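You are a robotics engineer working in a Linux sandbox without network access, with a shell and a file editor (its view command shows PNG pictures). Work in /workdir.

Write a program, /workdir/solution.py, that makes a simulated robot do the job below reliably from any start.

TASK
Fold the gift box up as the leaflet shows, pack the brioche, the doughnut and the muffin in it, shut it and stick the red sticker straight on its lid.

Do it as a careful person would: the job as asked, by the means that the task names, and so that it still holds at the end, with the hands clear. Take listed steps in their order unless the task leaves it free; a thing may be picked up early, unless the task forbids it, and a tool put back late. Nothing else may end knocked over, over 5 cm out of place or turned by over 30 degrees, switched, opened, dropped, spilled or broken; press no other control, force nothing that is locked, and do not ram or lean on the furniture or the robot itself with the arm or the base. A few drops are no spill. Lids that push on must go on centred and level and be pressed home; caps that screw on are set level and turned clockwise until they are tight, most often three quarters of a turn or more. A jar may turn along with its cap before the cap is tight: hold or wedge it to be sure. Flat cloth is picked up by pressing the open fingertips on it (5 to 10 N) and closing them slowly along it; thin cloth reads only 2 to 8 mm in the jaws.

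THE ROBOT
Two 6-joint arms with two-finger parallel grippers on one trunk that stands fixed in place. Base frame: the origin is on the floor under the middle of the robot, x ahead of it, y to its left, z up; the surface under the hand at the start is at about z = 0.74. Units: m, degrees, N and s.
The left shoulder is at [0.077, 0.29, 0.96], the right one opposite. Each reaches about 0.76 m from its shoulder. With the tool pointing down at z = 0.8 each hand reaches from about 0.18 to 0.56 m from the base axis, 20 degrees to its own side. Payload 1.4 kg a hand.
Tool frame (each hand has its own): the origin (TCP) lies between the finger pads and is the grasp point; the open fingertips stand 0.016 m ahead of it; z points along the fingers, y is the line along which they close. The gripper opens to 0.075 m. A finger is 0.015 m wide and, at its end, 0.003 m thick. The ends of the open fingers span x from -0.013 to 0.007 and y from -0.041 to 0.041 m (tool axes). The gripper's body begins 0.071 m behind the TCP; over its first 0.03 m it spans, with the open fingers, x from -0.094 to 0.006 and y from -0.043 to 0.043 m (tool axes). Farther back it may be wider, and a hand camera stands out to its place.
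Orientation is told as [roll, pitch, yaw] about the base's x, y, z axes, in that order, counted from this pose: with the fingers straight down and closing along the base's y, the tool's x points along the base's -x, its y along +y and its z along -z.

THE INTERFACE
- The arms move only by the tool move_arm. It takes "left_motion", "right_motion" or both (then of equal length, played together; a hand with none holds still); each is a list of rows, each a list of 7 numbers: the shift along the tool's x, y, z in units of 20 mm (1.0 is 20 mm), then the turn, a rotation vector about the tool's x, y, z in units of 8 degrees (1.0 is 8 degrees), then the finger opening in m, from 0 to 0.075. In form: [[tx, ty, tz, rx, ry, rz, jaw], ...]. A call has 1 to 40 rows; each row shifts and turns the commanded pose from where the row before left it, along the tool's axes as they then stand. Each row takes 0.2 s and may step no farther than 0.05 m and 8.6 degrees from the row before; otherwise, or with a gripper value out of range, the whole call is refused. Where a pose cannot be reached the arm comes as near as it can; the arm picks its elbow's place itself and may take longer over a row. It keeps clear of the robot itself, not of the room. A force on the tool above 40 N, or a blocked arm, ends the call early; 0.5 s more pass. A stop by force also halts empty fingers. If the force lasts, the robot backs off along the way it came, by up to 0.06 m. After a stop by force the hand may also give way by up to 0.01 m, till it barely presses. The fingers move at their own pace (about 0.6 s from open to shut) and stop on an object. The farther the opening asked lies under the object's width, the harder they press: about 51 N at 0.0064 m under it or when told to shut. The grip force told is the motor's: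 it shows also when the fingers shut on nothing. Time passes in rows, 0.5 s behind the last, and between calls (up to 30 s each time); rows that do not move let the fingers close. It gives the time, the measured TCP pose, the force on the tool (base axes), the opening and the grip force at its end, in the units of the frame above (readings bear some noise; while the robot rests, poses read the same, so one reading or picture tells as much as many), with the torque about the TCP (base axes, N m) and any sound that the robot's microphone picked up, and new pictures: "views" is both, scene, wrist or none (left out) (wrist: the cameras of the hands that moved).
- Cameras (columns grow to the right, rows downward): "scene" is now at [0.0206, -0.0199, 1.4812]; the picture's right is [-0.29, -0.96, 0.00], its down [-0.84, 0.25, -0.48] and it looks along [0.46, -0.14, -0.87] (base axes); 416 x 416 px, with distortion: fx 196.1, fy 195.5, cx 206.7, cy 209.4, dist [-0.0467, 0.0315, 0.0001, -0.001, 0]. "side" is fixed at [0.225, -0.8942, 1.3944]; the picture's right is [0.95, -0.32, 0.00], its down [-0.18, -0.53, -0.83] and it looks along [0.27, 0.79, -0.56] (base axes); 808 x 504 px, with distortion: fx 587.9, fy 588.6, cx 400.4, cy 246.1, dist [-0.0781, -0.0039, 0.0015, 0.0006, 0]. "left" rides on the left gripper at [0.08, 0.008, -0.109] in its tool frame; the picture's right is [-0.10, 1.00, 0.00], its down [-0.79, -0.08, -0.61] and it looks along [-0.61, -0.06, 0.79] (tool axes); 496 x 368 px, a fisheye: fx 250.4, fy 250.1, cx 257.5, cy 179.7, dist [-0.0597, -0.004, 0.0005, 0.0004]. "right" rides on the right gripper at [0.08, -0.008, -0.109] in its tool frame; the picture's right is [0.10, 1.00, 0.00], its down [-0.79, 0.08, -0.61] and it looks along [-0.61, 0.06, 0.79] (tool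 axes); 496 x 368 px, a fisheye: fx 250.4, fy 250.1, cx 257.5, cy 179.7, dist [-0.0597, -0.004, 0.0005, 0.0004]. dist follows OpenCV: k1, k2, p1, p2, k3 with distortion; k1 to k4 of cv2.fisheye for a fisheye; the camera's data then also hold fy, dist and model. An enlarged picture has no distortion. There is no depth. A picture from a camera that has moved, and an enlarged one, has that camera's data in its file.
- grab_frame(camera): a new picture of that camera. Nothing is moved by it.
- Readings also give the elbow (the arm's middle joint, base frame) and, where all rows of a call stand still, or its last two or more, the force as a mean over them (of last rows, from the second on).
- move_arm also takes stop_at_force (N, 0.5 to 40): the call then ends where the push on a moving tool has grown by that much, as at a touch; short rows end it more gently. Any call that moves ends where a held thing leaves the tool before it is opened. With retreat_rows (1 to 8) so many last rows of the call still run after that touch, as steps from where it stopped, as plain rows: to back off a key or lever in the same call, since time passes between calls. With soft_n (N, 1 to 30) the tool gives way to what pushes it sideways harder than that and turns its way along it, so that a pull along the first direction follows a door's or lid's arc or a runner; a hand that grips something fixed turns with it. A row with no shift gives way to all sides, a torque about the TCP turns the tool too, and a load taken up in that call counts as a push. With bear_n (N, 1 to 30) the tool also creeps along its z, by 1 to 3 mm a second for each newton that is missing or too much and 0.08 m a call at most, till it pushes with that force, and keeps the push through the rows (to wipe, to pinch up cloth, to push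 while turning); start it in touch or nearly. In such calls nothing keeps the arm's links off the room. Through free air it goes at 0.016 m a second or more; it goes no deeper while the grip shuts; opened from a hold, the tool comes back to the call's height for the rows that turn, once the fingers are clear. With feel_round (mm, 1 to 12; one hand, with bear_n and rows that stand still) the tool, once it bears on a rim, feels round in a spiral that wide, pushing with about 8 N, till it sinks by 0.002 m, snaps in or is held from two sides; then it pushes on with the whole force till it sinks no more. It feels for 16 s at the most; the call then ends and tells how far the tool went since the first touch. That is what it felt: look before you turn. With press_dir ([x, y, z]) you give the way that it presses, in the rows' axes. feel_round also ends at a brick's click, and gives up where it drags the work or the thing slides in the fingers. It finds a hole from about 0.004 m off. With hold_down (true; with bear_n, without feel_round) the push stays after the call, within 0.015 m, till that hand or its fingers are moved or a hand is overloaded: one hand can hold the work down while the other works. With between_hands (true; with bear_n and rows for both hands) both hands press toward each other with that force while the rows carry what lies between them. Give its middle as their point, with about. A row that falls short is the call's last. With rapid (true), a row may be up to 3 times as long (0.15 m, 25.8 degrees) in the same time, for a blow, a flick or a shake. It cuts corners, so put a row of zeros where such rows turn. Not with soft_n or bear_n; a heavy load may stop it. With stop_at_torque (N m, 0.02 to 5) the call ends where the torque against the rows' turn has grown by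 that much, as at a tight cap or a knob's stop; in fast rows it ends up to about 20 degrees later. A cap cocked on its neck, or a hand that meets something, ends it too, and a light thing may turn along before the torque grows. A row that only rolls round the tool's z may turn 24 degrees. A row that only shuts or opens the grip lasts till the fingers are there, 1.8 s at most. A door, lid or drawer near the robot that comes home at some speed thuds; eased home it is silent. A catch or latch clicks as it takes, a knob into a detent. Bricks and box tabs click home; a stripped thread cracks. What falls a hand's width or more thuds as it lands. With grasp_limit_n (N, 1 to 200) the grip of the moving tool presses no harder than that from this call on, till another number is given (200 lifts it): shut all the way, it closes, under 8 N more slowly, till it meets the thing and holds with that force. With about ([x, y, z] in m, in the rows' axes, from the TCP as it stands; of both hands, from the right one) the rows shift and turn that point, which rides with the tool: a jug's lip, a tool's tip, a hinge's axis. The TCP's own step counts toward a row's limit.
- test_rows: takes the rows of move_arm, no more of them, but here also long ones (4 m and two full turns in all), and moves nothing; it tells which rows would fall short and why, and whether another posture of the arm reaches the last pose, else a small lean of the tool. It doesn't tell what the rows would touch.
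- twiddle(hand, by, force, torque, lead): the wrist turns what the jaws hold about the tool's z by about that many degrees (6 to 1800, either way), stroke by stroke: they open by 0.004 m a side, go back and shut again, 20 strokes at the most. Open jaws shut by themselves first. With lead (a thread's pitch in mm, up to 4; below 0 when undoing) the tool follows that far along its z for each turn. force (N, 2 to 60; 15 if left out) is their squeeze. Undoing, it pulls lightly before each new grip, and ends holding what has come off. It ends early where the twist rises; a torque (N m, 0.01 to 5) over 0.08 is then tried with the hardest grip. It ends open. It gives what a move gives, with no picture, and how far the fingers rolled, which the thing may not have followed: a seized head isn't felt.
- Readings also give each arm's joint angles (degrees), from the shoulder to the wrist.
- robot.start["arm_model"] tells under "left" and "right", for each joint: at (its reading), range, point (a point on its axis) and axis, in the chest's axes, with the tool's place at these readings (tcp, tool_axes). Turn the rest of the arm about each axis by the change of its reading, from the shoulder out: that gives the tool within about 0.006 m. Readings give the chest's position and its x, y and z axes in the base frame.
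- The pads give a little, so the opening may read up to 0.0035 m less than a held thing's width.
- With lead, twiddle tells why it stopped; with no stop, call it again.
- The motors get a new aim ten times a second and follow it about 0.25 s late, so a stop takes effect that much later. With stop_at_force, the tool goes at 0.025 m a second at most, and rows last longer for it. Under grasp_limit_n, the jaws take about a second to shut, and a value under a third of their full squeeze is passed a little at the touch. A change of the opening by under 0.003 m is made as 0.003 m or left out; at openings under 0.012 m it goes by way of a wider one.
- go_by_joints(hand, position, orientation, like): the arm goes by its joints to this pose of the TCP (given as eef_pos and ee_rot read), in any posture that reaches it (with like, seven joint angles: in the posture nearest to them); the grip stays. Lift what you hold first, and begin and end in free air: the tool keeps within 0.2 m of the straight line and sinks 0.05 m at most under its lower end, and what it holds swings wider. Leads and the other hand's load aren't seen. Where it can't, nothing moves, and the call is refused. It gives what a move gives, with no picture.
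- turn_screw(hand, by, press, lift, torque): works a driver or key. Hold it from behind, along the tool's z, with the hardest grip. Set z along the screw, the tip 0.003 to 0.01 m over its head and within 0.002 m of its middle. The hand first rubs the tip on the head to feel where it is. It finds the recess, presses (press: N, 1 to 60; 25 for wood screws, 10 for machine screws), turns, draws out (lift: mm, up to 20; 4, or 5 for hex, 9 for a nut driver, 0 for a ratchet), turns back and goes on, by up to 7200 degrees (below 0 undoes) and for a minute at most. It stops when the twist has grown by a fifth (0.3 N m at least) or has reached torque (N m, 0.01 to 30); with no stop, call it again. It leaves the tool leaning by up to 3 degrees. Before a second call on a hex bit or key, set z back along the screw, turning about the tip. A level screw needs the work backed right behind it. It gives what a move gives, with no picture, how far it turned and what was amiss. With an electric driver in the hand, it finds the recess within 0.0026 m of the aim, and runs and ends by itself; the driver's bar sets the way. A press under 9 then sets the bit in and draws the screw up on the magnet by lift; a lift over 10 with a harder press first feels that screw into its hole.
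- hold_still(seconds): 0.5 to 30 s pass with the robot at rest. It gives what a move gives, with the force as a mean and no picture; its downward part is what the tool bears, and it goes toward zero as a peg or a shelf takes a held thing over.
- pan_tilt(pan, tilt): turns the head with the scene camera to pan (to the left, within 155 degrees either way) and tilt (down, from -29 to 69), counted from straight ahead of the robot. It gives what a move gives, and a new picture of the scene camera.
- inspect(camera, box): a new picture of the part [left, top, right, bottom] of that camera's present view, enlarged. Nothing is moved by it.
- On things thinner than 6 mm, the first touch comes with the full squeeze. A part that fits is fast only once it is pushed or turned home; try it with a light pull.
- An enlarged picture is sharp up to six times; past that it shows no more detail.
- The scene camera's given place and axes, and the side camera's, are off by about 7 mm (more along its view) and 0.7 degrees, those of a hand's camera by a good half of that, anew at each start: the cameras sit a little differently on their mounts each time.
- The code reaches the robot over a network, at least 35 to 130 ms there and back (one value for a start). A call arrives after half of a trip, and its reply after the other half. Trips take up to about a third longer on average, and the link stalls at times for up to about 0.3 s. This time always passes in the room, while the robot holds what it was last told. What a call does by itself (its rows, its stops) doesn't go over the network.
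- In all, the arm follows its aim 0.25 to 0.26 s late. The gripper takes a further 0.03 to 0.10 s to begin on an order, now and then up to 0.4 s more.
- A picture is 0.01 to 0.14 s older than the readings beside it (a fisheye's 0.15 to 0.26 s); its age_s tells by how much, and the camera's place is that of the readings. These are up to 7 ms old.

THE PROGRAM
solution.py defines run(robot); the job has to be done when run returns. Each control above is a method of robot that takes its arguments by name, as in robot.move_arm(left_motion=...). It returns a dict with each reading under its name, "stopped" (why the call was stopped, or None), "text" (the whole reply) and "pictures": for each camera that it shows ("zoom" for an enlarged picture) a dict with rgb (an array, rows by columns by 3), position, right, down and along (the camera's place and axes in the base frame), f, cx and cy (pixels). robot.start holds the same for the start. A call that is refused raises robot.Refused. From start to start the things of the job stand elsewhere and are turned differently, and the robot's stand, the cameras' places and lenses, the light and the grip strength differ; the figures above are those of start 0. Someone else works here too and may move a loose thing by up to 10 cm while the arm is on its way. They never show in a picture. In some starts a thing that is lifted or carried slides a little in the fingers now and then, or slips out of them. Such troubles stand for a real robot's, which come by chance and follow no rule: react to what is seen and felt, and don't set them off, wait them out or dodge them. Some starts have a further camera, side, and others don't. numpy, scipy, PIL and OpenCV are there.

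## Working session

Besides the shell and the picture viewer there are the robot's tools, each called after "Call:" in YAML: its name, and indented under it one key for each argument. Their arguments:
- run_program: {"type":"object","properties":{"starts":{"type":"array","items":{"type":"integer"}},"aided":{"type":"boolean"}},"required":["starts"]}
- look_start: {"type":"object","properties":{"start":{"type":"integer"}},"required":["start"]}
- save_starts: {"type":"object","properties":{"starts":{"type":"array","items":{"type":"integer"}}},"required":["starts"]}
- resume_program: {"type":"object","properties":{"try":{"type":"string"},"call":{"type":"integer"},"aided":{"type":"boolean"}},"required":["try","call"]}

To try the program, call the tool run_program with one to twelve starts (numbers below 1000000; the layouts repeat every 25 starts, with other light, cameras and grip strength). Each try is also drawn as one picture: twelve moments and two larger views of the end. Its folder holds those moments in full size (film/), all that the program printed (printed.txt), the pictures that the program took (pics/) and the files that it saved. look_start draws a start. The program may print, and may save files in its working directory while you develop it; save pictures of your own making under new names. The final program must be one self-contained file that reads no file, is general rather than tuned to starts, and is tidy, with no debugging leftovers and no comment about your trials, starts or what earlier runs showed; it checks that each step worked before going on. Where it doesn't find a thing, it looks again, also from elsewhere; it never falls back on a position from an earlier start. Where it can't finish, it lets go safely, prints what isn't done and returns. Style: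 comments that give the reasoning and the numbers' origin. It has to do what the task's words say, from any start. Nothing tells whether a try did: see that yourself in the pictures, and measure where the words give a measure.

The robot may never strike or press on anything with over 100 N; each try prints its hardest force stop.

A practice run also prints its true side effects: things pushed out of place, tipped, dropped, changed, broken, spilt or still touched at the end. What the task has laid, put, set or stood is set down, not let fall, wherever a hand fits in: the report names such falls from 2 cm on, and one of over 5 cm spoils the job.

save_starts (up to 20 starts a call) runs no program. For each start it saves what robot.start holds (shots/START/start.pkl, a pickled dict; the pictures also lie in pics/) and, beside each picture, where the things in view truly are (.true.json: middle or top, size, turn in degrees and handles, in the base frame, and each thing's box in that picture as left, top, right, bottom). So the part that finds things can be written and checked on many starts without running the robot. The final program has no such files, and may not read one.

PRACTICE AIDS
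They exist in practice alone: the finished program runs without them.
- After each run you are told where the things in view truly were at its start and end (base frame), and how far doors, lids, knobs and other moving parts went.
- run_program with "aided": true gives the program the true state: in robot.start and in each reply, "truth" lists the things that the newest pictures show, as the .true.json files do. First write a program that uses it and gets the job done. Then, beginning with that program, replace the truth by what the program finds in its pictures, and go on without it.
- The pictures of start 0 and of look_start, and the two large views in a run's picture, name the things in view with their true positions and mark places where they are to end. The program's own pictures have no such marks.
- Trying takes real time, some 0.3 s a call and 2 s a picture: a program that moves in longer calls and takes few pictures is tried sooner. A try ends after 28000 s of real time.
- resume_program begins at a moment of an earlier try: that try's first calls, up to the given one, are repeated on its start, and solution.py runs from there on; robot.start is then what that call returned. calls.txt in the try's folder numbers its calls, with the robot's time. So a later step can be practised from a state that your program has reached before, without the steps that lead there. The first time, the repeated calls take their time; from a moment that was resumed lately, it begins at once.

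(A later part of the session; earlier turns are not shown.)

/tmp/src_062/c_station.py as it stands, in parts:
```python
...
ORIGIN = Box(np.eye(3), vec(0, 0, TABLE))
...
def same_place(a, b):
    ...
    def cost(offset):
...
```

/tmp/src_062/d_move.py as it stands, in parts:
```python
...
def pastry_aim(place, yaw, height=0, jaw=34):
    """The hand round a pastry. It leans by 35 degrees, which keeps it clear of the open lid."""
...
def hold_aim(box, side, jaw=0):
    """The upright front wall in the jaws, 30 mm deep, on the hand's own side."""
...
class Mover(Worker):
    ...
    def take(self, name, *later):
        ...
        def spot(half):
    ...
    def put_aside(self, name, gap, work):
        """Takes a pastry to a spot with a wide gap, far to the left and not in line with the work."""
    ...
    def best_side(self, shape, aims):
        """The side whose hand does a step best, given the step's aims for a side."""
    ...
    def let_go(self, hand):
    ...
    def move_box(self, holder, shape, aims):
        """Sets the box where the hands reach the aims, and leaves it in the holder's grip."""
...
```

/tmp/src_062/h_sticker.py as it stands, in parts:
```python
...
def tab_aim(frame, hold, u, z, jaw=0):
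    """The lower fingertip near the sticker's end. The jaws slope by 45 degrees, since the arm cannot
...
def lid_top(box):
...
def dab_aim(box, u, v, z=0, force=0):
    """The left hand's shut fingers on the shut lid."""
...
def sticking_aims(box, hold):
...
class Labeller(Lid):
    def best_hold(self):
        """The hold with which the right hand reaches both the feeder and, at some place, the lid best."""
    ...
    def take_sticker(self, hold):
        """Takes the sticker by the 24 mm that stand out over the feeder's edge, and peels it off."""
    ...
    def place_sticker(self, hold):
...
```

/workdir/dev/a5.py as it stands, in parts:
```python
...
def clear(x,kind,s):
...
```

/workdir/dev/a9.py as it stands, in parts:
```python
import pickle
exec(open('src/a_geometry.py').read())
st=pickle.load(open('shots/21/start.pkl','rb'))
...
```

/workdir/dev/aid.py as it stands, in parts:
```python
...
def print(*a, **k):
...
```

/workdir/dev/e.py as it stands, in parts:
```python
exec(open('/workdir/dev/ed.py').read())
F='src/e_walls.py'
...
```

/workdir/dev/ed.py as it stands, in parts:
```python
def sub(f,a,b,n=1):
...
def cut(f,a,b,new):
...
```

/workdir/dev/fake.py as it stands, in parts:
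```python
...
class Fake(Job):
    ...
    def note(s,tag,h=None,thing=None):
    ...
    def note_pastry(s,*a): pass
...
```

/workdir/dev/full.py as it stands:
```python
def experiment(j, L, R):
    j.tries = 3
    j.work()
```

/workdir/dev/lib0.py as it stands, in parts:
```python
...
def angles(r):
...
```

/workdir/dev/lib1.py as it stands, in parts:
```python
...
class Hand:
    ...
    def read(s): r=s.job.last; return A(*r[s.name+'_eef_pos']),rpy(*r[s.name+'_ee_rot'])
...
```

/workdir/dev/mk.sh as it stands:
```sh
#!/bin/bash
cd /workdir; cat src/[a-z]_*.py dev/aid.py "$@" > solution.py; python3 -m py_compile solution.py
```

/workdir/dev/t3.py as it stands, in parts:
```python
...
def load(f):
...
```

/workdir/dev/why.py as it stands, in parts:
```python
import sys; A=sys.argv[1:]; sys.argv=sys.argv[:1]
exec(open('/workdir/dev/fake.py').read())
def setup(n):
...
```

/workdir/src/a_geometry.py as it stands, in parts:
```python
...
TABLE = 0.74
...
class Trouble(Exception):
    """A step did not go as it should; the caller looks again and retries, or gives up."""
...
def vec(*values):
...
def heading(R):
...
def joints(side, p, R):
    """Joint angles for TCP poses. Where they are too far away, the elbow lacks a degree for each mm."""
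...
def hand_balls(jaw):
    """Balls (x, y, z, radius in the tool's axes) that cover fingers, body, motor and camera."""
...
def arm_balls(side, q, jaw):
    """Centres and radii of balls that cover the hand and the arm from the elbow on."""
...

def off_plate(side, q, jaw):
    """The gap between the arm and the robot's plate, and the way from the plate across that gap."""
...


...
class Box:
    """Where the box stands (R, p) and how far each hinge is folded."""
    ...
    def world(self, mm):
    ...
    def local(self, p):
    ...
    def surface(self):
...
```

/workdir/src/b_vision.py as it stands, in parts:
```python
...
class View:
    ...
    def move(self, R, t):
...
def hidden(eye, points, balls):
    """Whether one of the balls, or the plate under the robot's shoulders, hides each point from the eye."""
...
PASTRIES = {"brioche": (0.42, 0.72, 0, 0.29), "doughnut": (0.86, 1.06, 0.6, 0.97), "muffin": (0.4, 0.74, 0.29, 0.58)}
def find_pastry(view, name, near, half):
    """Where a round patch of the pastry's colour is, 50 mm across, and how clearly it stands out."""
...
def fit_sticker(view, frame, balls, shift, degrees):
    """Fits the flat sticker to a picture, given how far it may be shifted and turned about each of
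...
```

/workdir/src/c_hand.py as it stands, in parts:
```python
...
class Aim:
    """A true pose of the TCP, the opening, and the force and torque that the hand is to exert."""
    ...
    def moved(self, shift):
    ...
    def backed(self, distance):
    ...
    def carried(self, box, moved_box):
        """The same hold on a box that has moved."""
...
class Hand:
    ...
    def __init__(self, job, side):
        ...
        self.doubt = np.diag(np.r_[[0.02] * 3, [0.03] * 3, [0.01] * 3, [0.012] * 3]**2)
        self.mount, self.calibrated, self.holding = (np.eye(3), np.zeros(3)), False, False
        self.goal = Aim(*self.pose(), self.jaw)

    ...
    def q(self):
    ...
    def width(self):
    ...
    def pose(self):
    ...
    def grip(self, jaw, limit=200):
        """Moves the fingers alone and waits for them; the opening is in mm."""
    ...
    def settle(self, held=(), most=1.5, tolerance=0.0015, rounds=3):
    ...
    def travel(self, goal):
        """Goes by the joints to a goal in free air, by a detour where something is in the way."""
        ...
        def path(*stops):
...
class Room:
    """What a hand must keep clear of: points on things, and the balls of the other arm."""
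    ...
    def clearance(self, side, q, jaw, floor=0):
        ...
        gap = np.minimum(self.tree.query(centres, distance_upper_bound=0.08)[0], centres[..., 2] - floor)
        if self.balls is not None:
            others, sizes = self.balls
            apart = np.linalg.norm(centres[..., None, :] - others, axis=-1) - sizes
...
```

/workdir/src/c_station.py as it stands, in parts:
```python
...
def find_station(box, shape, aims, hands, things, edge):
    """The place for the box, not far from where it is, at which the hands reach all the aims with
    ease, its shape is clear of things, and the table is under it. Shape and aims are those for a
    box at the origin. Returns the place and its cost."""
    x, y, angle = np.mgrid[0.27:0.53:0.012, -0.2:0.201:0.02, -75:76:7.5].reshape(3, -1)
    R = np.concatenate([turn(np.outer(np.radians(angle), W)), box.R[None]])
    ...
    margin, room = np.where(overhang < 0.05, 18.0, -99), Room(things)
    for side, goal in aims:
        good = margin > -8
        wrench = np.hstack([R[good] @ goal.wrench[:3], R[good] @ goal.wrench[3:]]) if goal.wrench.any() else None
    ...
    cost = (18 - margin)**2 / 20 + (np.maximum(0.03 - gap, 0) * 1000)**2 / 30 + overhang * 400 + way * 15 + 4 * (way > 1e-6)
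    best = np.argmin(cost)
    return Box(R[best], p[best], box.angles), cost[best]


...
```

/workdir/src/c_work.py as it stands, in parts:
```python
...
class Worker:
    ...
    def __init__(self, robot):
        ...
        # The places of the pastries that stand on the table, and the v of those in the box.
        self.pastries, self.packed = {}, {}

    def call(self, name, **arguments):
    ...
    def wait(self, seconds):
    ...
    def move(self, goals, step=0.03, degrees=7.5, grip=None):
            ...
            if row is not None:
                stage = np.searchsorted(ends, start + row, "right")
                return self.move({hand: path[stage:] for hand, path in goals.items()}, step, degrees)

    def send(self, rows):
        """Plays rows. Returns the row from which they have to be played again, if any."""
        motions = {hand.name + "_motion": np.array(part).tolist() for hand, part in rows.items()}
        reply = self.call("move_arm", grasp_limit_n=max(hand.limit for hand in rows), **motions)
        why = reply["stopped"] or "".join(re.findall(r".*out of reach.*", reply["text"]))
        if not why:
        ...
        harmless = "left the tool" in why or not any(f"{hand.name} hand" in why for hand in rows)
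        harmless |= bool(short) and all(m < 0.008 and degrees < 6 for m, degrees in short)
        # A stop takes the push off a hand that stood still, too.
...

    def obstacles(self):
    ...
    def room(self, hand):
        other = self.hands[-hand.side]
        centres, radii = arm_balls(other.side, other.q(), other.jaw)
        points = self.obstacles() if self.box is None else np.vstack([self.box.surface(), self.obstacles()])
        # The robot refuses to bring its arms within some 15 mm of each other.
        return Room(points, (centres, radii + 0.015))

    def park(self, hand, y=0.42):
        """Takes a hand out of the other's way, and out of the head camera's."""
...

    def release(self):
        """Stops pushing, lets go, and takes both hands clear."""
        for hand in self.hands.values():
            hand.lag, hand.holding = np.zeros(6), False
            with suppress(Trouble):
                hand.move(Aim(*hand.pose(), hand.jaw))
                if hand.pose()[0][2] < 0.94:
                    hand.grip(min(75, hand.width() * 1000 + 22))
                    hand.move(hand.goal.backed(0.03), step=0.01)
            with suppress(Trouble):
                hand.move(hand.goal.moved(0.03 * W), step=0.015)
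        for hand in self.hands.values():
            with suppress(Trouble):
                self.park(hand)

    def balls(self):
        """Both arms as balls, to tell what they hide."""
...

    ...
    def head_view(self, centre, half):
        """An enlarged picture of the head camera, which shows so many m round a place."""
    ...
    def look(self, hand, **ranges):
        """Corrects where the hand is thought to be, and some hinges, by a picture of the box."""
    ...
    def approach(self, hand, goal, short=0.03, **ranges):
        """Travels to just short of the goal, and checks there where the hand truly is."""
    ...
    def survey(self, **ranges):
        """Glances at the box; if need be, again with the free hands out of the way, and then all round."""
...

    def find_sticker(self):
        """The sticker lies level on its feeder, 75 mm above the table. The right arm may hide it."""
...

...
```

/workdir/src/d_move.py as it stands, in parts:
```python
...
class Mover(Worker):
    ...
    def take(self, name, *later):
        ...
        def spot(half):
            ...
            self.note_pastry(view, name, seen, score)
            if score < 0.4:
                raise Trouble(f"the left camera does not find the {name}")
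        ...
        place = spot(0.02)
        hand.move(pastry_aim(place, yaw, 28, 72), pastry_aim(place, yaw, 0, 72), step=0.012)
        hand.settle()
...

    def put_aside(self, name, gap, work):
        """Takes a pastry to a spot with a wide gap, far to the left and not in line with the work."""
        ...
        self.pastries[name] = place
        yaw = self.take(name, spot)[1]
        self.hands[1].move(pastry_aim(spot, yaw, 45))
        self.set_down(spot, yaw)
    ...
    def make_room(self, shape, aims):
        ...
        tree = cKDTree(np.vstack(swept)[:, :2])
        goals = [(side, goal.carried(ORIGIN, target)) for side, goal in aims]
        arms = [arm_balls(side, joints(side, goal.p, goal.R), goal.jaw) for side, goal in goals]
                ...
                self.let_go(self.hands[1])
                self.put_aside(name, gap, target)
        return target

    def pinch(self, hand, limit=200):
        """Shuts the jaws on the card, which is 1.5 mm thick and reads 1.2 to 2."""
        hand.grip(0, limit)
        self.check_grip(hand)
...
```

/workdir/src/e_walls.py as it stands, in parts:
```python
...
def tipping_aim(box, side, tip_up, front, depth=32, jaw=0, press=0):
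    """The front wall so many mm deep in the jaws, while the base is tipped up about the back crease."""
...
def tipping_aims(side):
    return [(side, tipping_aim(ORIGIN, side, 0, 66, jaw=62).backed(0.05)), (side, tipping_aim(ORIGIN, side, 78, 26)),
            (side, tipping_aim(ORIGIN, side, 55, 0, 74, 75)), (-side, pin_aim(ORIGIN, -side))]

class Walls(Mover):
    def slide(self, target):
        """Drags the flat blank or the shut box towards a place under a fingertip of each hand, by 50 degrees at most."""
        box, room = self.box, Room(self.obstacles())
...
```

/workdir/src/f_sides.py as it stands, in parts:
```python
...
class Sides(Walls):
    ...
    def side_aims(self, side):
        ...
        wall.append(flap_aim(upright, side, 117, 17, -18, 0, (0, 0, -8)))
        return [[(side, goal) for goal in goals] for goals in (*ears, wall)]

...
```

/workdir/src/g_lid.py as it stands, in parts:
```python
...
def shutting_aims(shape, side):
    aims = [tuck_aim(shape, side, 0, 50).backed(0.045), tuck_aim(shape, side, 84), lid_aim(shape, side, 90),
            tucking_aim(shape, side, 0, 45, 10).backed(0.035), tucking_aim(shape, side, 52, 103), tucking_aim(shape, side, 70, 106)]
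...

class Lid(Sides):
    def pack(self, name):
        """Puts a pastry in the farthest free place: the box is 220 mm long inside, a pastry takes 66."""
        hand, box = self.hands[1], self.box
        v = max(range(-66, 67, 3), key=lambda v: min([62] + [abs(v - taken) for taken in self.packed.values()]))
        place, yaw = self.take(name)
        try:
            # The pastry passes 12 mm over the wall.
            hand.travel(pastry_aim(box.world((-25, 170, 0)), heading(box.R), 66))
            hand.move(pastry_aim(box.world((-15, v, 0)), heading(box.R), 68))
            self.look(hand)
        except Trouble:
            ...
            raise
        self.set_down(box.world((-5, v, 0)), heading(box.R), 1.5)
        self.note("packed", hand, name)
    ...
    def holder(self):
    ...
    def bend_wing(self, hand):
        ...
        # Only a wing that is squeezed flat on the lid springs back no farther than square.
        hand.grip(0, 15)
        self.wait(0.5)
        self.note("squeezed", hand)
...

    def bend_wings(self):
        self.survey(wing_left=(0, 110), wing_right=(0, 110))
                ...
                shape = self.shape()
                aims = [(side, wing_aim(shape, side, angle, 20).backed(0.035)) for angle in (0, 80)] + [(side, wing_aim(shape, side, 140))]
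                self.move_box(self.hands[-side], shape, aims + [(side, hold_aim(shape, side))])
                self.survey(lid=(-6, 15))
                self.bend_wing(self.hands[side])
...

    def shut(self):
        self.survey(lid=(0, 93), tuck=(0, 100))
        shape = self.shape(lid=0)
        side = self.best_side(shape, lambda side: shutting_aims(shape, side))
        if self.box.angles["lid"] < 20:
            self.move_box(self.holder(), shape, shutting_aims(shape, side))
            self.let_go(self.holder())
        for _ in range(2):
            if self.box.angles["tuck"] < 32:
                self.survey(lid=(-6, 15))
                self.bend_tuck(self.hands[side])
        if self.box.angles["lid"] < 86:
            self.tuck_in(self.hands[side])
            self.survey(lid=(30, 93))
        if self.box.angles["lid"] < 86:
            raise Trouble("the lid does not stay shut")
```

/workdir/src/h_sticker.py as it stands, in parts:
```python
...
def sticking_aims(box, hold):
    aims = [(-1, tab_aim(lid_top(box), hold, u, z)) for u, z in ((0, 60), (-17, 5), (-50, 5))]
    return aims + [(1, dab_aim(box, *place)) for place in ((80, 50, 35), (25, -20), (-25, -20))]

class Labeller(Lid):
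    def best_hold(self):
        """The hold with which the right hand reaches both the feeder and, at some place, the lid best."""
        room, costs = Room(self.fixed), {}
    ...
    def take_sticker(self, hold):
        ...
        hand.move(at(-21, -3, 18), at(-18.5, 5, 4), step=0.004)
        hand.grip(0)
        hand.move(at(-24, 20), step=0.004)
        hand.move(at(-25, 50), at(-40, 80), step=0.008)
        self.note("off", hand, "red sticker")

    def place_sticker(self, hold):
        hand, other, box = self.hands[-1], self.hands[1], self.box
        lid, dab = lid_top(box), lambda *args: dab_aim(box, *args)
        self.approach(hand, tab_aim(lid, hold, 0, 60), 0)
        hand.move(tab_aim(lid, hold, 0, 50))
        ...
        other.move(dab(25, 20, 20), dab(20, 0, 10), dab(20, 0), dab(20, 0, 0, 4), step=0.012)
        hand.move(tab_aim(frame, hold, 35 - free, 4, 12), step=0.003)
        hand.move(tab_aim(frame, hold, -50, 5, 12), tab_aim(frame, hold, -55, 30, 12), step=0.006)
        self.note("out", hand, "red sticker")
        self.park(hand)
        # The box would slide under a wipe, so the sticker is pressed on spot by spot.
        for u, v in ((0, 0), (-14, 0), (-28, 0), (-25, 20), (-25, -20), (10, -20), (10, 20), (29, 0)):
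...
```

```bash
cd /workdir && grep -n "^def \|^class " src/b_vision.py && sed -n '/^PASTRIES/,/^def sticker_outline/p' src/b_vision.py | head -90; sed -n '/^def hidden/,/^def /p' src/b_vision.py; cat dev/ed.py; python3 - <<'E'
import json,glob
f=sorted(glob.glob('shots/*/pics/*scene*.true.json')+glob.glob('shots/*/*scene*.true.json'))[0]
d=json.load(open(f))
for t in (d if isinstance(d,list) else d.get('things',d)):
    if t['name'] in('brioche','doughnut','muffin'): print(t)
E
```

```text
5:class View:
53:def is_pink(rgb):
60:def is_green(rgb):
65:def outline_samples():
79:def carried_by(hinge):
90:def placed_frames(box):
95:def first_panel(frames, eye, rays):
107:def hidden(eye, points, balls):
118:class Edges:
173:def fit_box(view, box, balls, pivot, doubt, hinges, start=np.zeros(6), reaches=(0.014, 0.008, 0.004, 0.0025, 0.0025)):
217:def scan_hinge(view, box, balls, name, low, high):
232:def match_box(view, box, balls, pivot, doubt, ranges):
252:def search_box(view, shapes, balls, turns, half):
276:def find_pastry(view, name, near, half):
294:def map_table(view):
315:def map_clutter(sights, sticker, edge):
328:def redness(rgb):
334:def search_sticker(view, near, half):
347:def sticker_outline():
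355:def fit_sticker(view, frame, balls, shift, degrees):
PASTRIES = {"brioche": (0.42, 0.72, 0, 0.29), "doughnut": (0.86, 1.06, 0.6, 0.97), "muffin": (0.4, 0.74, 0.29, 0.58)}


def find_pastry(view, name, near, half):
    """Where a round patch of the pastry's colour is, 50 mm across, and how clearly it stands out."""
    points, rgb = view.plan(near, half + 0.04, 0.002)
    r, g, b = np.moveaxis(cv2.GaussianBlur(rgb, (0, 0), 1), -1, 0)
    g_low, g_high, b_low, b_high = PASTRIES[name]
    mask = (g > g_low * r) & (g < g_high * r) & (b > b_low * r) & (b < b_high * r)
    if name == "doughnut":
        # The robot's own parts can have its hue, but are darker.
        mask &= g > 0.9 * np.median(g)
    radius = np.hypot(*np.mgrid[-20:21, -20:21]) * 2
    disc, ring = radius < 20, (radius > 32) & (radius < 41)
    score = cv2.filter2D(mask.astype(np.float32), -1, disc / disc.sum() - 2 * ring / ring.sum())[20:-20, 20:-20]
    place = points[20:-20, 20:-20][np.unravel_index(score.argmax(), score.shape)]
    for _ in range(2 * int(score.max() > 0)):
        place = points[mask & (np.linalg.norm(points - place, axis=-1) < 0.033)].mean(0)
    return place, score.max()


def map_table(view):
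    """The green table's near and left edges, and points on the leaflets that stand on it."""
    points, rgb = view.plan(vec(0.55, -0.05, TABLE), 0.55, 0.005)
    r, g, b = np.moveaxis(rgb, -1, 0)
    green = is_green(rgb)
    level = np.median(g[green])
    green = cv2.morphologyEx((green & (g > 0.55 * level)).astype(np.uint8), cv2.MORPH_OPEN, np.ones((3, 3))) > 0
    # In some light the robot's plate looks green, too.
    green &= points[..., 0] > PLATE_FRONT - 0.008
    # The table's front face is green too, and shows as 10 mm more of it.
    near, left = np.percentile(points[green, 0], 0.3) + 0.008, np.percentile(points[green, 1], 99.7)
    white = (np.minimum(r, b) > 0.68 * g) & (g > 0.88 * r) & (g > 1.45 * level)
    white = cv2.morphologyEx(white.astype(np.uint8), cv2.MORPH_CLOSE, np.ones((3, 3)))
    _, labels, stats, _ = cv2.connectedComponentsWithStats(white)
    paper = (labels > 0) & (stats[labels, 4] > 500) & (points[..., 0] > near + 0.2)
    columns = np.flatnonzero(paper.any(0))[::3]
    foot = points[paper.argmax(0)[columns], columns]
    # A leaflet leans back by half its height.
    return near, left, (foot[:, None] + np.arange(0, 0.26, 0.02)[:, None] * vec(0.5, 0, 1)).reshape(-1, 3)


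def map_clutter(sights, sticker, edge):
    """Points on whatever stands to the right of the feeder, taken to be as tall as the packets, 160 mm.
    Each sight is a view and the arms that hide some of it."""
    seen = bare = False
    for view, (centres, radii) in sights:
        points, rgb = view.plan(vec(0.45, -0.6, TABLE), 0.36, 0.006)
        seen |= ~hidden(view.p, points, (np.vstack([centres, sticker.world((45, 0, -35))]), np.r_[radii + 0.015, 0.105]))
        bare |= is_green(cv2.GaussianBlur(rgb, (0, 0), 0.7))
    taken = seen & ~bare & (points[..., 0] > edge + 0.015) & (points[..., 1] < sticker.p[1] - 0.08)
    taken = cv2.morphologyEx(taken.astype(np.uint8), cv2.MORPH_OPEN, np.ones((3, 3))) > 0
    return (points[::3, ::3][taken[::3, ::3], None] + np.arange(0, 0.17, 0.02)[:, None] * W).reshape(-1, 3)


def redness(rgb):
    """About 0.6 on the sticker, 0.2 to 0.35 on the pink card, and 0 on whatever is white or grey."""
    r, g, b = np.moveaxis(rgb.astype(np.float32), -1, 0)
    return (r - np.maximum(g, b)) / (r + 15)


def search_sticker(view, near, half):
    """The frame of the red oblong of the sticker's size that lies level; u points away from the robot."""
    points, rgb = view.plan(near, half, 0.001)
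    red = cv2.morphologyEx((redness(rgb) > 0.42) & (rgb[..., 2] > 0.75 * rgb[..., 1]) * np.uint8(1), cv2.MORPH_CLOSE, np.ones((7, 7)))
    found = []
    for contour in cv2.findContours(red, cv2.RETR_EXTERNAL, cv2.CHAIN_APPROX_NONE)[0]:
        (column, row), sides, angle = cv2.minAreaRect(contour)
        yaw = (45 - angle) % 90 - 45
        found.append((np.abs(np.sort(sides) - (60, 70)).max(), Box(rot(W, yaw), points[round(row), round(column)])))
    miss, frame = min(found, key=lambda pair: pair[0], default=(99, None))
    return frame if miss < 12 else None


def sticker_outline():
def hidden(eye, points, balls):
    """Whether one of the balls, or the plate under the robot's shoulders, hides each point from the eye."""
    centres, radii = balls
    rays, offsets = unit(points - eye), centres - eye
    along = rays @ offsets.T
    miss = np.sum(offsets**2, 1) - along**2
    by_ball = (miss < radii**2) & (along > 0.05) & (along < np.linalg.norm(points - eye, axis=-1)[..., None])
    by_plate = (eye[2] > PLATE_TOP) & (eye[0] + rays[..., 0] * (PLATE_TOP - eye[2]) / rays[..., 2] < PLATE_FRONT + 0.012)
    return by_ball.any(-1) | by_plate & (points[..., 2] < PLATE_TOP)


class Edges:
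    """The box's edges that a camera should see, and how the picture changes across each."""

    def __init__(self, view, box, balls, reach, only=None):
        Rs, ts = frames = placed_frames(box)
        index = np.arange(len(OWNER)) if only is None else np.flatnonzero(only[OWNER])
        R = Rs[OWNER[index]]
        points = np.einsum("nij,nj->ni", R, EDGE_AT[index]) + ts[OWNER[index]]
        sight = unit(points - view.p)
        across = unit(np.cross(sight, np.einsum("nij,nj->ni", R, EDGE_ALONG[index])) + 1e-12)
        facing = np.einsum("nij,nj,ni->n", R, EDGE_OUT[index], across)
        across *= np.sign(facing)[:, None]
        behind = first_panel(frames, view.p, points + 0.003 * across - view.p)
        seen = first_panel(frames, view.p, points - 0.0012 * across - view.p) == OWNER[index]
        # Two panels that lie nearly parallel are lit alike and show no edge between them.
        seen &= (behind < 0) | (np.abs(np.sum(Rs[behind][:, :, 2] * R[:, :, 2], 1)) < 0.97)
        pixel = view.project(points)
        seen &= (pixel > 4).all(1) & (pixel < np.array(view.rgb.shape[1::-1]) - 4).all(1)
        seen &= (np.abs(facing) > 0.15) & ~hidden(view.p, points, balls)
        self.index, self.points, self.across = index[seen], points[seen], across[seen]
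        self.outline = behind[seen] < 0
        # The card is 1.5 mm thick, so its outline stands out from its middle plane.
        self.proud = 0.00075 * np.abs(np.sum(R[seen][:, :, 2] * self.across, 1))
        self.offsets = np.linspace(-1, 1, 61) * (reach + 0.004)
        self.strength = np.zeros((seen.sum(), 61))
        if seen.any():
            self.measure(view, reach)

    def measure(self, view, reach):
        if not hasattr(view, "smooth"):
            view.smooth = cv2.GaussianBlur(view.rgb.astype(np.float32), (0, 0), 0.8)
        line = self.points[:, None] + (self.proud[:, None] + self.offsets)[..., None] * self.across[:, None]
        rgb = view.colours(line, view.smooth)
        pixel = np.median(np.linalg.norm(self.points - view.p, axis=1)) / view.focal[0]
        gap = int(np.clip(np.ceil(max(0.001, 1.8 * pixel) / (self.offsets[1] - self.offsets[0])), 1, 12))
        inside, outside = rgb[:, :-2 * gap], rgb[:, 2 * gap:]
        red = (inside[..., 0] - inside[..., 1]) - (outside[..., 0] - outside[..., 1])
        against_room = np.where(is_pink(outside), 0, np.maximum(red, 0) / (inside[..., 0] + 10))
        shade = np.abs(np.log((inside.sum(-1) + 10) / (outside.sum(-1) + 10)))
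        against_card = np.where(is_pink(outside), np.maximum(shade - 0.02, 0), 0)
        step = np.where(self.outline[:, None], against_room, against_card) * is_pink(inside)
        self.strength[:, gap:-gap] = step
        self.strength[:, np.abs(self.offsets) > reach + 0.002] = 0
        self.gap = gap

    def found(self, reach):
        """How far out each edge was found, and how much that is to be trusted."""
        best = (np.sqrt(self.strength) * np.exp(-0.5 * (self.offsets / reach)**2)).argmax(1)[:, None]
        window = np.clip(best + np.arange(-2 * self.gap, 2 * self.gap + 1), 0, 60)
        strength = np.take_along_axis(self.strength, window, 1)
        weight = np.maximum(strength - 0.5 * strength.max(1, keepdims=True), 0)
        offset = (weight * self.offsets[window]).sum(1) / (weight.sum(1) + 1e-9)
        return offset, np.minimum(strength.max(1) / 0.08, 1)


def fit_box(view, box, balls, pivot, doubt, hinges, start=np.zeros(6), reaches=(0.014, 0.008, 0.004, 0.0025, 0.0025)):
def sub(f,a,b,n=1):
    f=f if '/' in f else '/workdir/src/'+f+'.py'
    s=open(f).read(); assert s.count(a)>=1,(f,a); assert n==0 or s.count(a)==n,(f,a,s.count(a)); open(f,'w').write(s.replace(a,b))
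def cut(f,a,b,new):
    "replace from the start of a up to (not including) b"
    f=f if '/' in f else '/workdir/src/'+f+'.py'
    s=open(f).read(); assert s.count(a)==1,(f,a,s.count(a)); i=s.index(a); j=len(s) if b is None else s.index(b,i+1); open(f,'w').write(s[:i]+new+s[j:])
{'name': 'brioche', 'centre': [0.395, 0.195, 0.757], 'corners': [[0.42, 0.195, 0.751], [0.395, 0.22, 0.754], [0.37, 0.195, 0.752], [0.395, 0.17, 0.751]], 'top_z': 0.776, 'box': [124, 227, 138, 240]}
{'name': 'doughnut', 'centre': [0.486, 0.196, 0.758], 'corners': [[0.509, 0.187, 0.751], [0.493, 0.218, 0.751], [0.462, 0.202, 0.75], [0.472, 0.174, 0.758]], 'top_z': 0.776}
{'name': 'muffin', 'centre': [0.575, 0.192, 0.758], 'corners': [[0.6, 0.189, 0.754], [0.585, 0.216, 0.758], [0.553, 0.205, 0.758], [0.566, 0.173, 0.758]], 'top_z': 0.776}
```

```bash
cd /workdir && cp -r src /tmp/src_071 && cat > /tmp/p4.py <<'E'
exec(open('/workdir/dev/ed.py').read())
# ---- 1. arm to arm
sub('a_geometry','''def off_plate(side, q, jaw):''','''# The robot keeps its arms apart as if the forearms were this much thicker, from the wrist to the elbow.
PADDING = np.r_[[0] * 34, 0.005, 0.025, [0.04] * 4]
HAND_BALLS = len(hand_balls(0))


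def arms_apart(balls, others):
    """The gaps between each ball of one arm and each of the other."""
    (centres, radii), (other_centres, other_radii) = balls, others
    distances = np.linalg.norm(centres[..., :, None, :] - other_centres[..., None, :, :], axis=-1)
    return distances - (radii + PADDING)[:, None] - (other_radii + PADDING)


def off_plate(side, q, jaw):''')
cut('c_hand','''        if self.balls is not None:
            others, sizes''',None,'''        gap = gap - radii
        if self.balls is not None:
            # The robot refuses to bring its arms within some 15 mm of each other.
            gap = np.minimum(gap, arms_apart((centres, radii), self.balls).min(-1) - 0.015)
        return gap.min(-1)
''')
cut('c_work','''        centres, radii = arm_balls(other.side, other.q(), other.jaw)''','''    def park(''','''        points = self.obstacles() if self.box is None else np.vstack([self.box.surface(), self.obstacles()])
        return Room(points, arm_balls(other.side, other.q(), other.jaw))

''')
sub('c_station','''    ease, its shape is clear of things, and the table is under it. Shape and aims are those for a
    box at the origin. Returns the place and its cost."""''','''    ease, its shape is clear of things, and the table is under it. Shape and aims are those for a
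    box at the origin; an aim is a side, its hand's goal, and perhaps where the other hand is
    meanwhile. Returns the place and its cost."""''')
sub('c_station','    for side, goal in aims:\n','    for side, goal, *_ in aims:\n')
sub('c_station','''    best = np.argmin(cost)
    return Box(R[best], p[best], box.angles), cost[best]
''','''    R, p, cost = (a[np.argsort(cost)[:400]] for a in (R, p, cost))

    def arm(side, goal):
        return arm_balls(side, joints(side, p + R @ (goal.p - ORIGIN.p), R @ goal.R), goal.jaw)

    apart = np.full(len(p), 0.025)
    for side, goal, beside in (entry for entry in aims if len(entry) == 3):
        gaps = arms_apart(arm(side, goal), arm(-side, beside))
        # The gap between the hands themselves is the same at every place.
        gaps[:, :HAND_BALLS, :HAND_BALLS] = 1
        apart = np.minimum(apart, gaps.min((1, 2)))
    cost += (25 - 1000 * apart)**2 / 25
    best = np.argmin(cost)
    return Box(R[best], p[best], box.angles), cost[best]
''')
sub('d_move','goals = [(side, goal.carried(ORIGIN, target)) for side, goal in aims]','goals = [(side, goal.carried(ORIGIN, target)) for side, goal, *_ in aims]')
cut('e_walls','''    return [(side, tipping_aim(ORIGIN, side, 0, 66, jaw=62)''','''

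class Walls''','''    pin = pin_aim(ORIGIN, -side)
    return [(side, tipping_aim(ORIGIN, side, 0, 66, jaw=62).backed(0.05), pin), (side, tipping_aim(ORIGIN, side, 78, 26), pin),
            (side, tipping_aim(ORIGIN, side, 55, 0, 74, 75), pin), (-side, pin)]
''')
sub('f_sides','return [[(side, goal) for goal in goals] for goals in (*ears, wall)]','return [[(side, goal, hold_aim(upright, -side)) for goal in goals] for goals in (*ears, wall)]')
cut('g_lid','''    aims = [tuck_aim(shape, side, 0, 50).backed(0.045)''','''

class Lid''','''    stop = backstop_aim(shape, -side, 14)
    alone = [tuck_aim(shape, side, 0, 50).backed(0.045), tuck_aim(shape, side, 84)]
    paired = [tucking_aim(shape, side, 0, 45, 10).backed(0.035), tucking_aim(shape, side, 52, 103),
              tucking_aim(shape, side, 70, 106), lid_aim(shape, side, 72), lid_aim(shape, side, 90)]
    return [(side, goal) for goal in alone] + [(side, goal, stop) for goal in paired] + [(-side, stop), (-side, stop.backed(0.03))]
''')
cut('h_sticker','''    aims = [(-1, tab_aim(lid_top(box), hold, u, z))''','''

class Labeller''','''    tab = lambda u, z: tab_aim(lid_top(box), hold, u, z)
    aims = [(-1, tab(0, 60)), (-1, tab(-17, 5), dab_aim(box, 20, 0)), (-1, tab(-50, 5)), (1, dab_aim(box, 80, 50, 35), tab(0, 50))]
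    return aims + [(1, dab_aim(box, u, -20)) for u in (25, -25)]
''')
# ---- 2. shortfalls
sub('c_work','''                stage = np.searchsorted(ends, start + row, "right")
                return self.move({hand: path[stage:] for hand, path in goals.items()}, step, degrees)
''','''                stage = np.searchsorted(ends, start + row, "right")
                # A goal that the robot keeps falling just short of is as good as reached.
                if self.jolts > 2 and all(np.linalg.norm(hand.pose()[0] - path[stage].p) < 0.02 for hand, path in goals.items()):
                    stage, self.jolts = stage + 1, 1
                if stage < len(ends):
                    self.move({hand: path[stage:] for hand, path in goals.items()}, step, degrees)
                return
''')
sub('c_work','all(m < 0.008 and degrees < 6 for m, degrees in short)','all(m < 0.02 and degrees < 10 for m, degrees in short)')
# ---- 3. release
cut('c_work','''    def release(self):''','''    def balls(self):''','''    def release(self):
        """Stops pushing, lets go, and takes both hands clear. Whatever of this fails, the rest is still tried."""
        low = [hand for hand in self.hands.values() if hand.pose()[0][2] < 0.94]
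        steps = (lambda hand: hand.move(Aim(*hand.pose(), hand.jaw)),
                 lambda hand: hand.laden or hand.grip(min(75, hand.width() * 1000 + 22)),
                 lambda hand: hand.move(hand.goal.backed(0.03), step=0.01),
                 lambda hand: hand.move(hand.goal.moved(vec(0, 0.01 * hand.side, 0.03)), step=0.015))
        for hand in self.hands.values():
            hand.lag, hand.holding = np.zeros(6), False
        for step, hand in (*product(steps, low), *product([self.park] * 2, self.hands.values())):
            self.jolts = 0
            with suppress(Trouble):
                step(hand)

''')
sub('c_hand','''        self.mount, self.calibrated, self.holding = (np.eye(3), np.zeros(3)), False, False
''','''        self.mount, self.calibrated = (np.eye(3), np.zeros(3)), False
        # Whether it holds the box, and if it carries a pastry or the sticker, how it took that.
        self.holding, self.laden = False, None
''')
# ---- 5. pastries
sub('d_move','if score < 0.4:','if score < 0.25:')
cut('d_move','''        hand.move(pastry_aim(place, yaw, 28, 72), pastry_aim(place, yaw, 0, 72), step=0.012)''','''    def put_aside(''','''        # Fingers that reach down to the table would pinch the card along with a pastry that stands on it.
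        high = 6 * (cKDTree(self.box.surface()).query(place - 0.022 * W)[0] < 0.045)
        hand.move(pastry_aim(place, yaw, 28, 72), pastry_aim(place, yaw, high, 72), step=0.012)
        hand.settle()
        # A pastry of 50 mm pushes back with about 1 N at 34 mm, far under what dents it.
        hand.grip(34, 4)
        hand.laden = place, yaw, high
        self.note(f"taken {name} {yaw} {high}", hand, name)
        hand.move(pastry_aim(place, yaw, 45), step=0.012)
        return yaw

    def set_down(self, place, yaw, floor=0):
        hand = self.hands[1]
        height = floor + hand.laden[2]
        hand.move(pastry_aim(place, yaw, height + 12), step=0.02)
        hand.settle()
        hand.move(pastry_aim(place, yaw, height), step=0.008)
        hand.settle(tolerance=0.003, rounds=1)
        self.note("put", hand, "pastry")
        hand.laden = None
        hand.grip(58, 4)
        hand.move(pastry_aim(place, yaw, 70, 58), step=0.02)

    def release(self):
        """A pastry that is still in the air is first put back where it came from."""
        hand = self.hands[1]
        if hand.laden and hand.pose()[0][2] > TABLE + 0.04:
            with suppress(Trouble):
                hand.travel(pastry_aim(*hand.laden[:2], 66))
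                self.set_down(*hand.laden[:2])
        hand.laden = None
        super().release()

''')
sub('d_move','''        yaw = self.take(name, spot)[1]
''','''        yaw = self.take(name, spot)
''')
sub('d_move','''                self.put_aside(name, gap, target)
''','''                self.put_aside(name, gap, target)
                if not any(hand.holding for hand in self.hands.values()):
                    stays = same_place(target, self.box)
                    self.survey()
                    target = self.box if stays else target
''')
cut('g_lid','''        place, yaw = self.take(name)''','''        self.set_down(box.world((-5''','''        self.take(name)
        # The pastry passes 12 mm over the wall.
        hand.travel(pastry_aim(box.world((-25, 170, 0)), heading(box.R), 66 + hand.laden[2]))
        hand.move(pastry_aim(box.world((-15, v, 0)), heading(box.R), 68 + hand.laden[2]))
        self.look(hand)
''')
# ---- 6. find_pastries
sub('b_vision','''def find_pastry(view, name, near, half):
    """Where a round patch of the pastry's colour is, 50 mm across, and how clearly it stands out."""''','''def find_pastry(view, name, near, half, possible=None):
    """Where a round patch of the pastry's colour is, 50 mm across, and how clearly it stands out.
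    possible tells of points whether a pastry can be seen there."""''')
sub('b_vision','''    radius = np.hypot(*np.mgrid[-20:21, -20:21]) * 2
''','''    if possible:
        mask[mask] = possible(points[mask])
    radius = np.hypot(*np.mgrid[-20:21, -20:21]) * 2
''')
cut('c_work','''        self.pastries, self.packed = {}, {}
        centre = vec(self.edge + 0.2''','''    def find_sticker(''','''        known, self.pastries, self.packed = self.pastries, {}, {}
        centre, balls = vec(self.edge + 0.2, self.left_edge - 0.3, TABLE + 0.024), self.balls()

        def possible(points):
            return (points[:, 0] > self.edge) & (points[:, 1] < self.left_edge) & ~hidden(self.wide.p, points, balls)

        for half in (0.33, 0.55):
            view = self.head_view(centre, half)
            for name in PASTRIES.keys() - self.pastries.keys() - self.packed.keys():
                place, score = find_pastry(view, name, centre, half, possible)
                u, v, _ = self.box.local(place)
                self.note_pastry(view, name, place, score)
                if score > 0.4 and self.box.angles["back"] > 60 and abs(u) < 50 and abs(v) < 110:
                    self.packed[name] = v
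                elif score > 0.4:
                    self.pastries[name] = place
                elif name in known and hidden(self.wide.p, known[name], (balls[0], balls[1] + 0.015)):
                    self.pastries[name] = known[name]
            if len(self.pastries) + len(self.packed) == len(PASTRIES):
                return

''')
# ---- 4. wings
cut('g_lid','''        hand.grip(0, 15)
        self.wait(0.5)''','''    def bend_wings(''','''        squeezed = hand.grip(0, 15)
        self.wait(0.5)
        self.note("squeezed", hand)
        hand.move(*[at(angle) for angle in (140, 120, 100, 80)], at(80).backed(0.045), step=0.015)
        self.park(hand)
        # Lid and wing together read 4 to 6 mm.
        box.angles[name] = 95
        self.survey(**{name: (80, 110) if 3 < squeezed < 9 else (0, 85)})

''')
sub('g_lid','''                aims = [(side, wing_aim(shape, side, angle, 20).backed(0.035)) for angle in (0, 80)] + [(side, wing_aim(shape, side, 140))]
                self.move_box(self.hands[-side], shape, aims + [(side, hold_aim(shape, side))])
''','''                goals = [wing_aim(shape, side, angle, 20).backed(0.035) for angle in (0, 80)] + [wing_aim(shape, side, 140)]
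                aims = [(side, goal, hold_aim(shape, -side)) for goal in goals]
                self.move_box(self.hands[-side], shape, aims + [(side, hold_aim(shape, side))])
''')
E
python3 /tmp/p4.py && dev/mk.sh dev/full.py && cat dev/fakeall.sh && cat dev/fake*.py | head -120
```

```text
#!/bin/bash
cd /workdir; export OMP_NUM_THREADS=1 OPENBLAS_NUM_THREADS=1
python3 dev/fake.py ${1:-0 1 2 3 4 5 6 7 8 9 10 11 12} > dev/f1.txt 2>&1 &
python3 dev/fake.py ${2:-13 14 15 16 17 18 19 20 21 22 23 24} > dev/f2.txt 2>&1; wait
cat dev/f1.txt dev/f2.txt | tr '\n' ' ' | sed 's/####/\n/g; s/Done\.//g; s/pastry moves/pm/g; s/  */ /g; s/bad {}//g' | tr -d "'" | cut -c1-330
"""kinematic dry run: python3 dev/fake.py layout..."""
exec(open('/workdir/dev/ck.py').read()); exec(open('/workdir/dev/lay25.py').read())
import time,traceback
class FakeRobot:
    class Refused(Exception): pass
    def __init__(s):
        s.pose={1:(vec(.31,.12,.955),np.diag([-1.,1,-1])),-1:(vec(.29,-.16,1.02),np.diag([-1.,1,-1]))}; s.jaw={1:.075,-1:.075}; s.clock=0; s.start=s.reply(); s.worst={}
    def reply(s):
        r={'text':'','stopped':None,'clock':s.clock}
        for k,n in ((1,'left'),(-1,'right')):
            p,R=s.pose[k]; r[n+'_eef_pos']=list(p); r[n+'_ee_rot']=list(Rotation.from_matrix(R@np.diag([-1,1,-1])).as_euler('xyz',degrees=True))
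            r[n+'_joint angles']=list(np.insert(joints(k,p,R),2,0)); r[n+'_gripper_width']=max(s.jaw[k],.0015); r[n+'_contact_force']=[0,0,0]
        return r
    def hold_still(s,seconds): s.clock+=seconds; return s.reply()
    def move_arm(s,left_motion=None,right_motion=None,**k):
        rows={k:m for k,m in ((1,left_motion),(-1,right_motion)) if m}
        for i in range(len(next(iter(rows.values())))):
            for k,m in rows.items():
                p,R=s.pose[k]; r=np.array(m[i]); assert np.linalg.norm(r[:3])*.02<=.05 and np.linalg.norm(r[3:6])*8<=8.6 and 0<=r[6]<=.075,r
                s.pose[k]=(p+R@r[:3]*.02,R@turn(np.radians(r[3:6]*8))); s.jaw[k]=r[6]
            s.clock+=.2
            for k in rows: s.job.watch(k)
        s.clock+=.6; return s.reply()
class Fake(Job):
    def __init__(s,n):
        s.T=layout(n); r=FakeRobot(); r.job=s; super().__init__(r); s.world={k:vec(*s.T[k]['centre'][:2],TABLE+.024) for k in PASTRIES}; s.bad={}; s.t0=time.time()
    def watch(s,k):
        h=s.hands[k]
        if s.box is None or h.goal.wrench.any(): return
        q=joints(k,*s.robot.pose[k]); c,r=arm_balls(-k,joints(-k,*s.robot.pose[-k]),s.robot.jaw[-k]); jaw=s.robot.jaw[k]
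        for name,g in (('things',Room(s.obstacles()).clearance(k,q,jaw)),('arm',Room(np.zeros((1,3)),(c,r)).clearance(k,q,jaw)-.01),('plate',off_plate(k,q,jaw)[0])):
            if g<0:
                f=[f.name for f in traceback.extract_stack() if f.name not in('move','send','call','move_arm','watch','<module>','work','approach','settle')]; key=(name,h.name[0],*f[-2:]); s.bad[key]=min(s.bad.get(key,0),round(g*1000))
    def note(s,tag,h=None,thing=None):
        if tag.startswith(('station','taken','hold ','spots','carried')) and s.verbose: print('   ',tag)
        if tag.startswith('station'): s.costs.append((s.done,tag.split('cost')[1].split()[0]))
        if tag.startswith('taken'): s.carried=thing; s.moves+=1
        if tag=='put': s.world[s.carried]=vec(*h.pose()[0][:2],TABLE+.024)
        if tag=='rolled': s.box.angles['front']+=22
        if tag=='squeezed': s.clicks+=2
        if tag=='slid': s.slides+=1
    def note_step(s,done,what,attempt):
        s.done=done
        if s.verbose: print(f'== {what} {attempt} {s.robot.clock:.0f}s cpu {time.time()-s.t0:.0f}')
        if attempt: raise KeyboardInterrupt
    def note_trouble(s): print('   at',' < '.join(f.name for f in traceback.extract_tb(sys.exc_info()[2])[:0:-1]))
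    def note_map(s,*a): pass
    def note_pastry(s,*a): pass
    def look(s,hand,**k): pass
    def calibrate(s,hand): hand.calibrated=True
    def glance(s,*a,**k): s.box=Box(s.box.R,s.box.p,s.box.angles); return True
    def head_view(s,*a): return None
    def hand_view(s,*a): return None
    def spot_sticker(s,hand,frame,*a): return frame
    def find_blank(s): b=s.T['gift box']; s.box=Box(rot(W,b['yaw']+90),vec(*b['centre'][:2],TABLE))
    def find_sticker(s): t=s.T['red sticker']; s.sticker=Box(rot(W,t['yaw']+90),vec(*t['centre']))
    def call(s,name,**k):
        if name=='pan_tilt': return {'pictures':{'scene':None}}
        return super().call(name,**k)
View=lambda p:None
def map_table(view):
    e=J.T['brioche']['centre'][0]-.095; l=J.T['brioche']['centre'][1]+.105
    foot=np.array([(e+.46,y,TABLE) for y in np.arange(-.2,.17,.015)])
    return e,l,(foot[:,None]+np.arange(0,.26,.02)[:,None]*vec(.5,0,1)).reshape(-1,3)
def map_clutter(*a): return np.vstack([np.mgrid[J.edge+.13:.8:.02,0:1,0:.17:.02].reshape(3,-1).T+vec(0,J.left_edge-.983,TABLE),np.mgrid[J.edge+.03:.8:.02,0:1,0:.17:.02].reshape(3,-1).T+vec(0,J.left_edge-1.06,TABLE)])
def find_pastry(view,name,near,half): return J.world[name].copy(),1
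def fit_sticker(view,frame,*a): return frame,1
for n in sys.argv[1:]:
    if n=='v': continue
    J=Fake(int(n)); J.verbose='v' in sys.argv; J.costs=[]; J.moves=J.slides=0; print('#### layout',n)
    try: J.work()
    except KeyboardInterrupt: pass
    print(f'  {J.robot.clock:.0f}s cpu {time.time()-J.t0:.0f} pastry moves {J.moves} slides {J.slides} costs',' '.join(f'{a}:{b}' for a,b in J.costs)); print('  bad',J.bad,flush=True)
```

```bash
cd /workdir && cat > /tmp/p5.py <<'E'
exec(open('/workdir/dev/ed.py').read())
cut('g_lid','''    def shut(self):''',None,'''    def shut(self):
        # Seen edge-on, a tuck flap that has been bent might be taken for a flat one.
        self.survey(lid=(0, 93), tuck=(35 * (self.box.angles["tuck"] > 32), 100))
        if self.box.angles["lid"] > 86:
            return
        shape = self.shape(lid=0)
        side = self.best_side(shape, lambda side: shutting_aims(shape, side))
        # Under a lid that leans farther, no hand gets at the front wall.
        if self.box.angles["lid"] < 10:
            self.move_box(self.holder(), shape, shutting_aims(shape, side))
            self.let_go(self.holder())
        for _ in range(2):
            if self.box.angles["tuck"] < 32:
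                self.survey(lid=(-6, 15))
                self.bend_tuck(self.hands[side])
        self.tuck_in(self.hands[side])
        self.survey(lid=(30, 93))
        if self.box.angles["lid"] < 86:
            raise Trouble("the lid does not stay shut")
''')
sub('h_sticker','''        hand.grip(0)
        hand.move(at(-24, 20), step=0.004)''','''        hand.grip(0)
        hand.laden = hold
        hand.move(at(-24, 20), step=0.004)''')
sub('h_sticker','''    def place_sticker(self, hold):
        hand, other, box = self.hands[-1], self.hands[1], self.box
        lid, dab = lid_top(box), lambda *args: dab_aim(box, *args)
''','''    def place_sticker(self):
        hand, other, box = self.hands[-1], self.hands[1], self.box
        hold, lid, dab = hand.laden, lid_top(box), lambda *args: dab_aim(box, *args)
''')
sub('h_sticker','''        hand.move(tab_aim(frame, hold, 35 - free, 4, 12), step=0.003)
''','''        hand.laden = None
        hand.move(tab_aim(frame, hold, 35 - free, 4, 12), step=0.003)
''')
cut('h_sticker','''        # The box would slide under a wipe''',None,'''
    def press_sticker(self):
        """The box would slide under a wipe, so the sticker is pressed on spot by spot."""
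        hand, dab = self.hands[1], lambda *args: dab_aim(self.box, *args)
        if not hand.goal.wrench.any():
            self.approach(hand, dab(0, 0, 10))
        for u, v in ((0, 0), (-14, 0), (-28, 0), (-25, 20), (-25, -20), (10, -20), (10, 20), (29, 0)):
            hand.move(hand.goal.backed(0), hand.goal.moved(0.008 * W), dab(u, v, 8), dab(u, v), dab(u, v, 0, 4), step=0.012)
        hand.move(hand.goal.moved(0.04 * W))
        self.note("dabbed", hand, "red sticker")
        self.park(hand)

    def stuck(self):
        """Whether the head camera sees the sticker on the lid."""
        lid = lid_top(self.box)
        seen, share = fit_sticker(self.head_view(lid.p, 0.1), lid, self.balls(), (0.01, 0.01, 0.001), (1, 1, 6))
        self.note(f"stuck {lid.local(seen.p)} {heading(lid.R.T @ seen.R):.1f} {share:.2f}")
        return share > 0.5

    def label(self):
        hand = self.hands[-1]
        if hand.laden:
            # If the sticker is still on its feeder, the jaws missed it.
            with suppress(Trouble):
                self.find_sticker()
                hand.laden = None
        self.survey()
        if not hand.laden and not self.stuck():
            self.find_sticker()
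            hold = self.best_hold()
            self.note(f"hold {hold}")
            self.slide_to(sticking_aims(ORIGIN, hold))
            self.park(self.hands[1])
            self.take_sticker(hold)
            self.survey()
        if hand.laden:
            self.place_sticker()
        self.press_sticker()
        self.shut()
        if not self.stuck():
            raise Trouble("the sticker is not on the lid")
''')
sub('/workdir/dev/fake.py','.clearance(k,q,jaw)-.01)','.clearance(k,q,jaw)+.005)')
sub('/workdir/dev/fake.py','def find_pastry(view,name,near,half)','def find_pastry(view,name,near,half,*a)')
sub('/workdir/dev/fake.py',"def fit_sticker(view,frame,*a): return frame,1","def fit_sticker(view,frame,*a): return frame,J.dabbed")
sub('/workdir/dev/fake.py',"        if tag=='slid'","        if tag=='dabbed': s.dabbed=1\n        if tag=='slid'")
sub('/workdir/dev/fake.py',"J.moves=J.slides=0","J.moves=J.slides=J.dabbed=0")
E
python3 /tmp/p5.py && dev/mk.sh dev/full.py && sed -n '/^def fit_sticker/,$p' src/b_vision.py && time dev/fakeall.sh
```

```text
def fit_sticker(view, frame, balls, shift, degrees):
    """Fits the flat sticker to a picture, given how far it may be shifted and turned about each of
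    its axes. Returns its frame, and the share of its edges in view that were found in place."""
    at, along = sticker_outline()
    red = cv2.GaussianBlur(redness(view.rgb), (0, 0), 0.7)
    prior = np.diag(1 / np.r_[np.multiply(shift, np.ones(3)), np.radians(degrees) * np.ones(3)]**2)
    x, fitted = np.zeros(6), frame
    for reach in (0.016, 0.01, 0.006, 0.003):
        points = fitted.world(at)
        across = unit(np.cross(points - view.p, along @ fitted.R.T))
        across *= np.sign(np.sum(across * (points - fitted.p), 1))[:, None]
        offsets = np.arange(-reach - 0.001, reach + 0.0011, 0.00025)
        line = view.colours(points[:, None] + offsets[:, None] * across[:, None], red)
        drop = np.where(line[:, :-8] > 0.38, np.maximum(line[:, :-8] - line[:, 8:] - 0.08, 0), 0)
        # The print makes edges too, so the outermost one counts.
        last = drop.shape[1] - 1 - np.argmax(drop[:, ::-1] > 0.03, 1)
        drop *= np.abs(np.arange(drop.shape[1]) - last[:, None] + 4) <= 5
        seen = ~hidden(view.p, points, balls)
        found = seen & (drop.max(1) > 0.03)
        if found.sum() < 15:
            return frame, 0
        target = points + across * (drop @ offsets[4:-4] / (drop.sum(1) + 1e-9))[:, None]
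        for _ in range(5):
            points = fitted.world(at)
            miss = np.sum((points - target) * across, 1)
            J = np.hstack([across @ frame.R, np.cross(points - fitted.p, across) @ frame.R])
            weight = found / (1 + (miss / (reach / 4))**2) / 0.001**2
            x -= np.linalg.solve(prior + J.T @ (J * weight[:, None]), J.T @ (weight * miss) + prior @ x)
            fitted = Box(frame.R @ turn(x[3:]), frame.p + frame.R @ x[:3])
    return fitted, np.mean((found & (np.abs(miss) < 0.001))[seen])
Still running in the background as job /tmp/bash_jobs.1000/4371b1642b95 (pid 14314).
```

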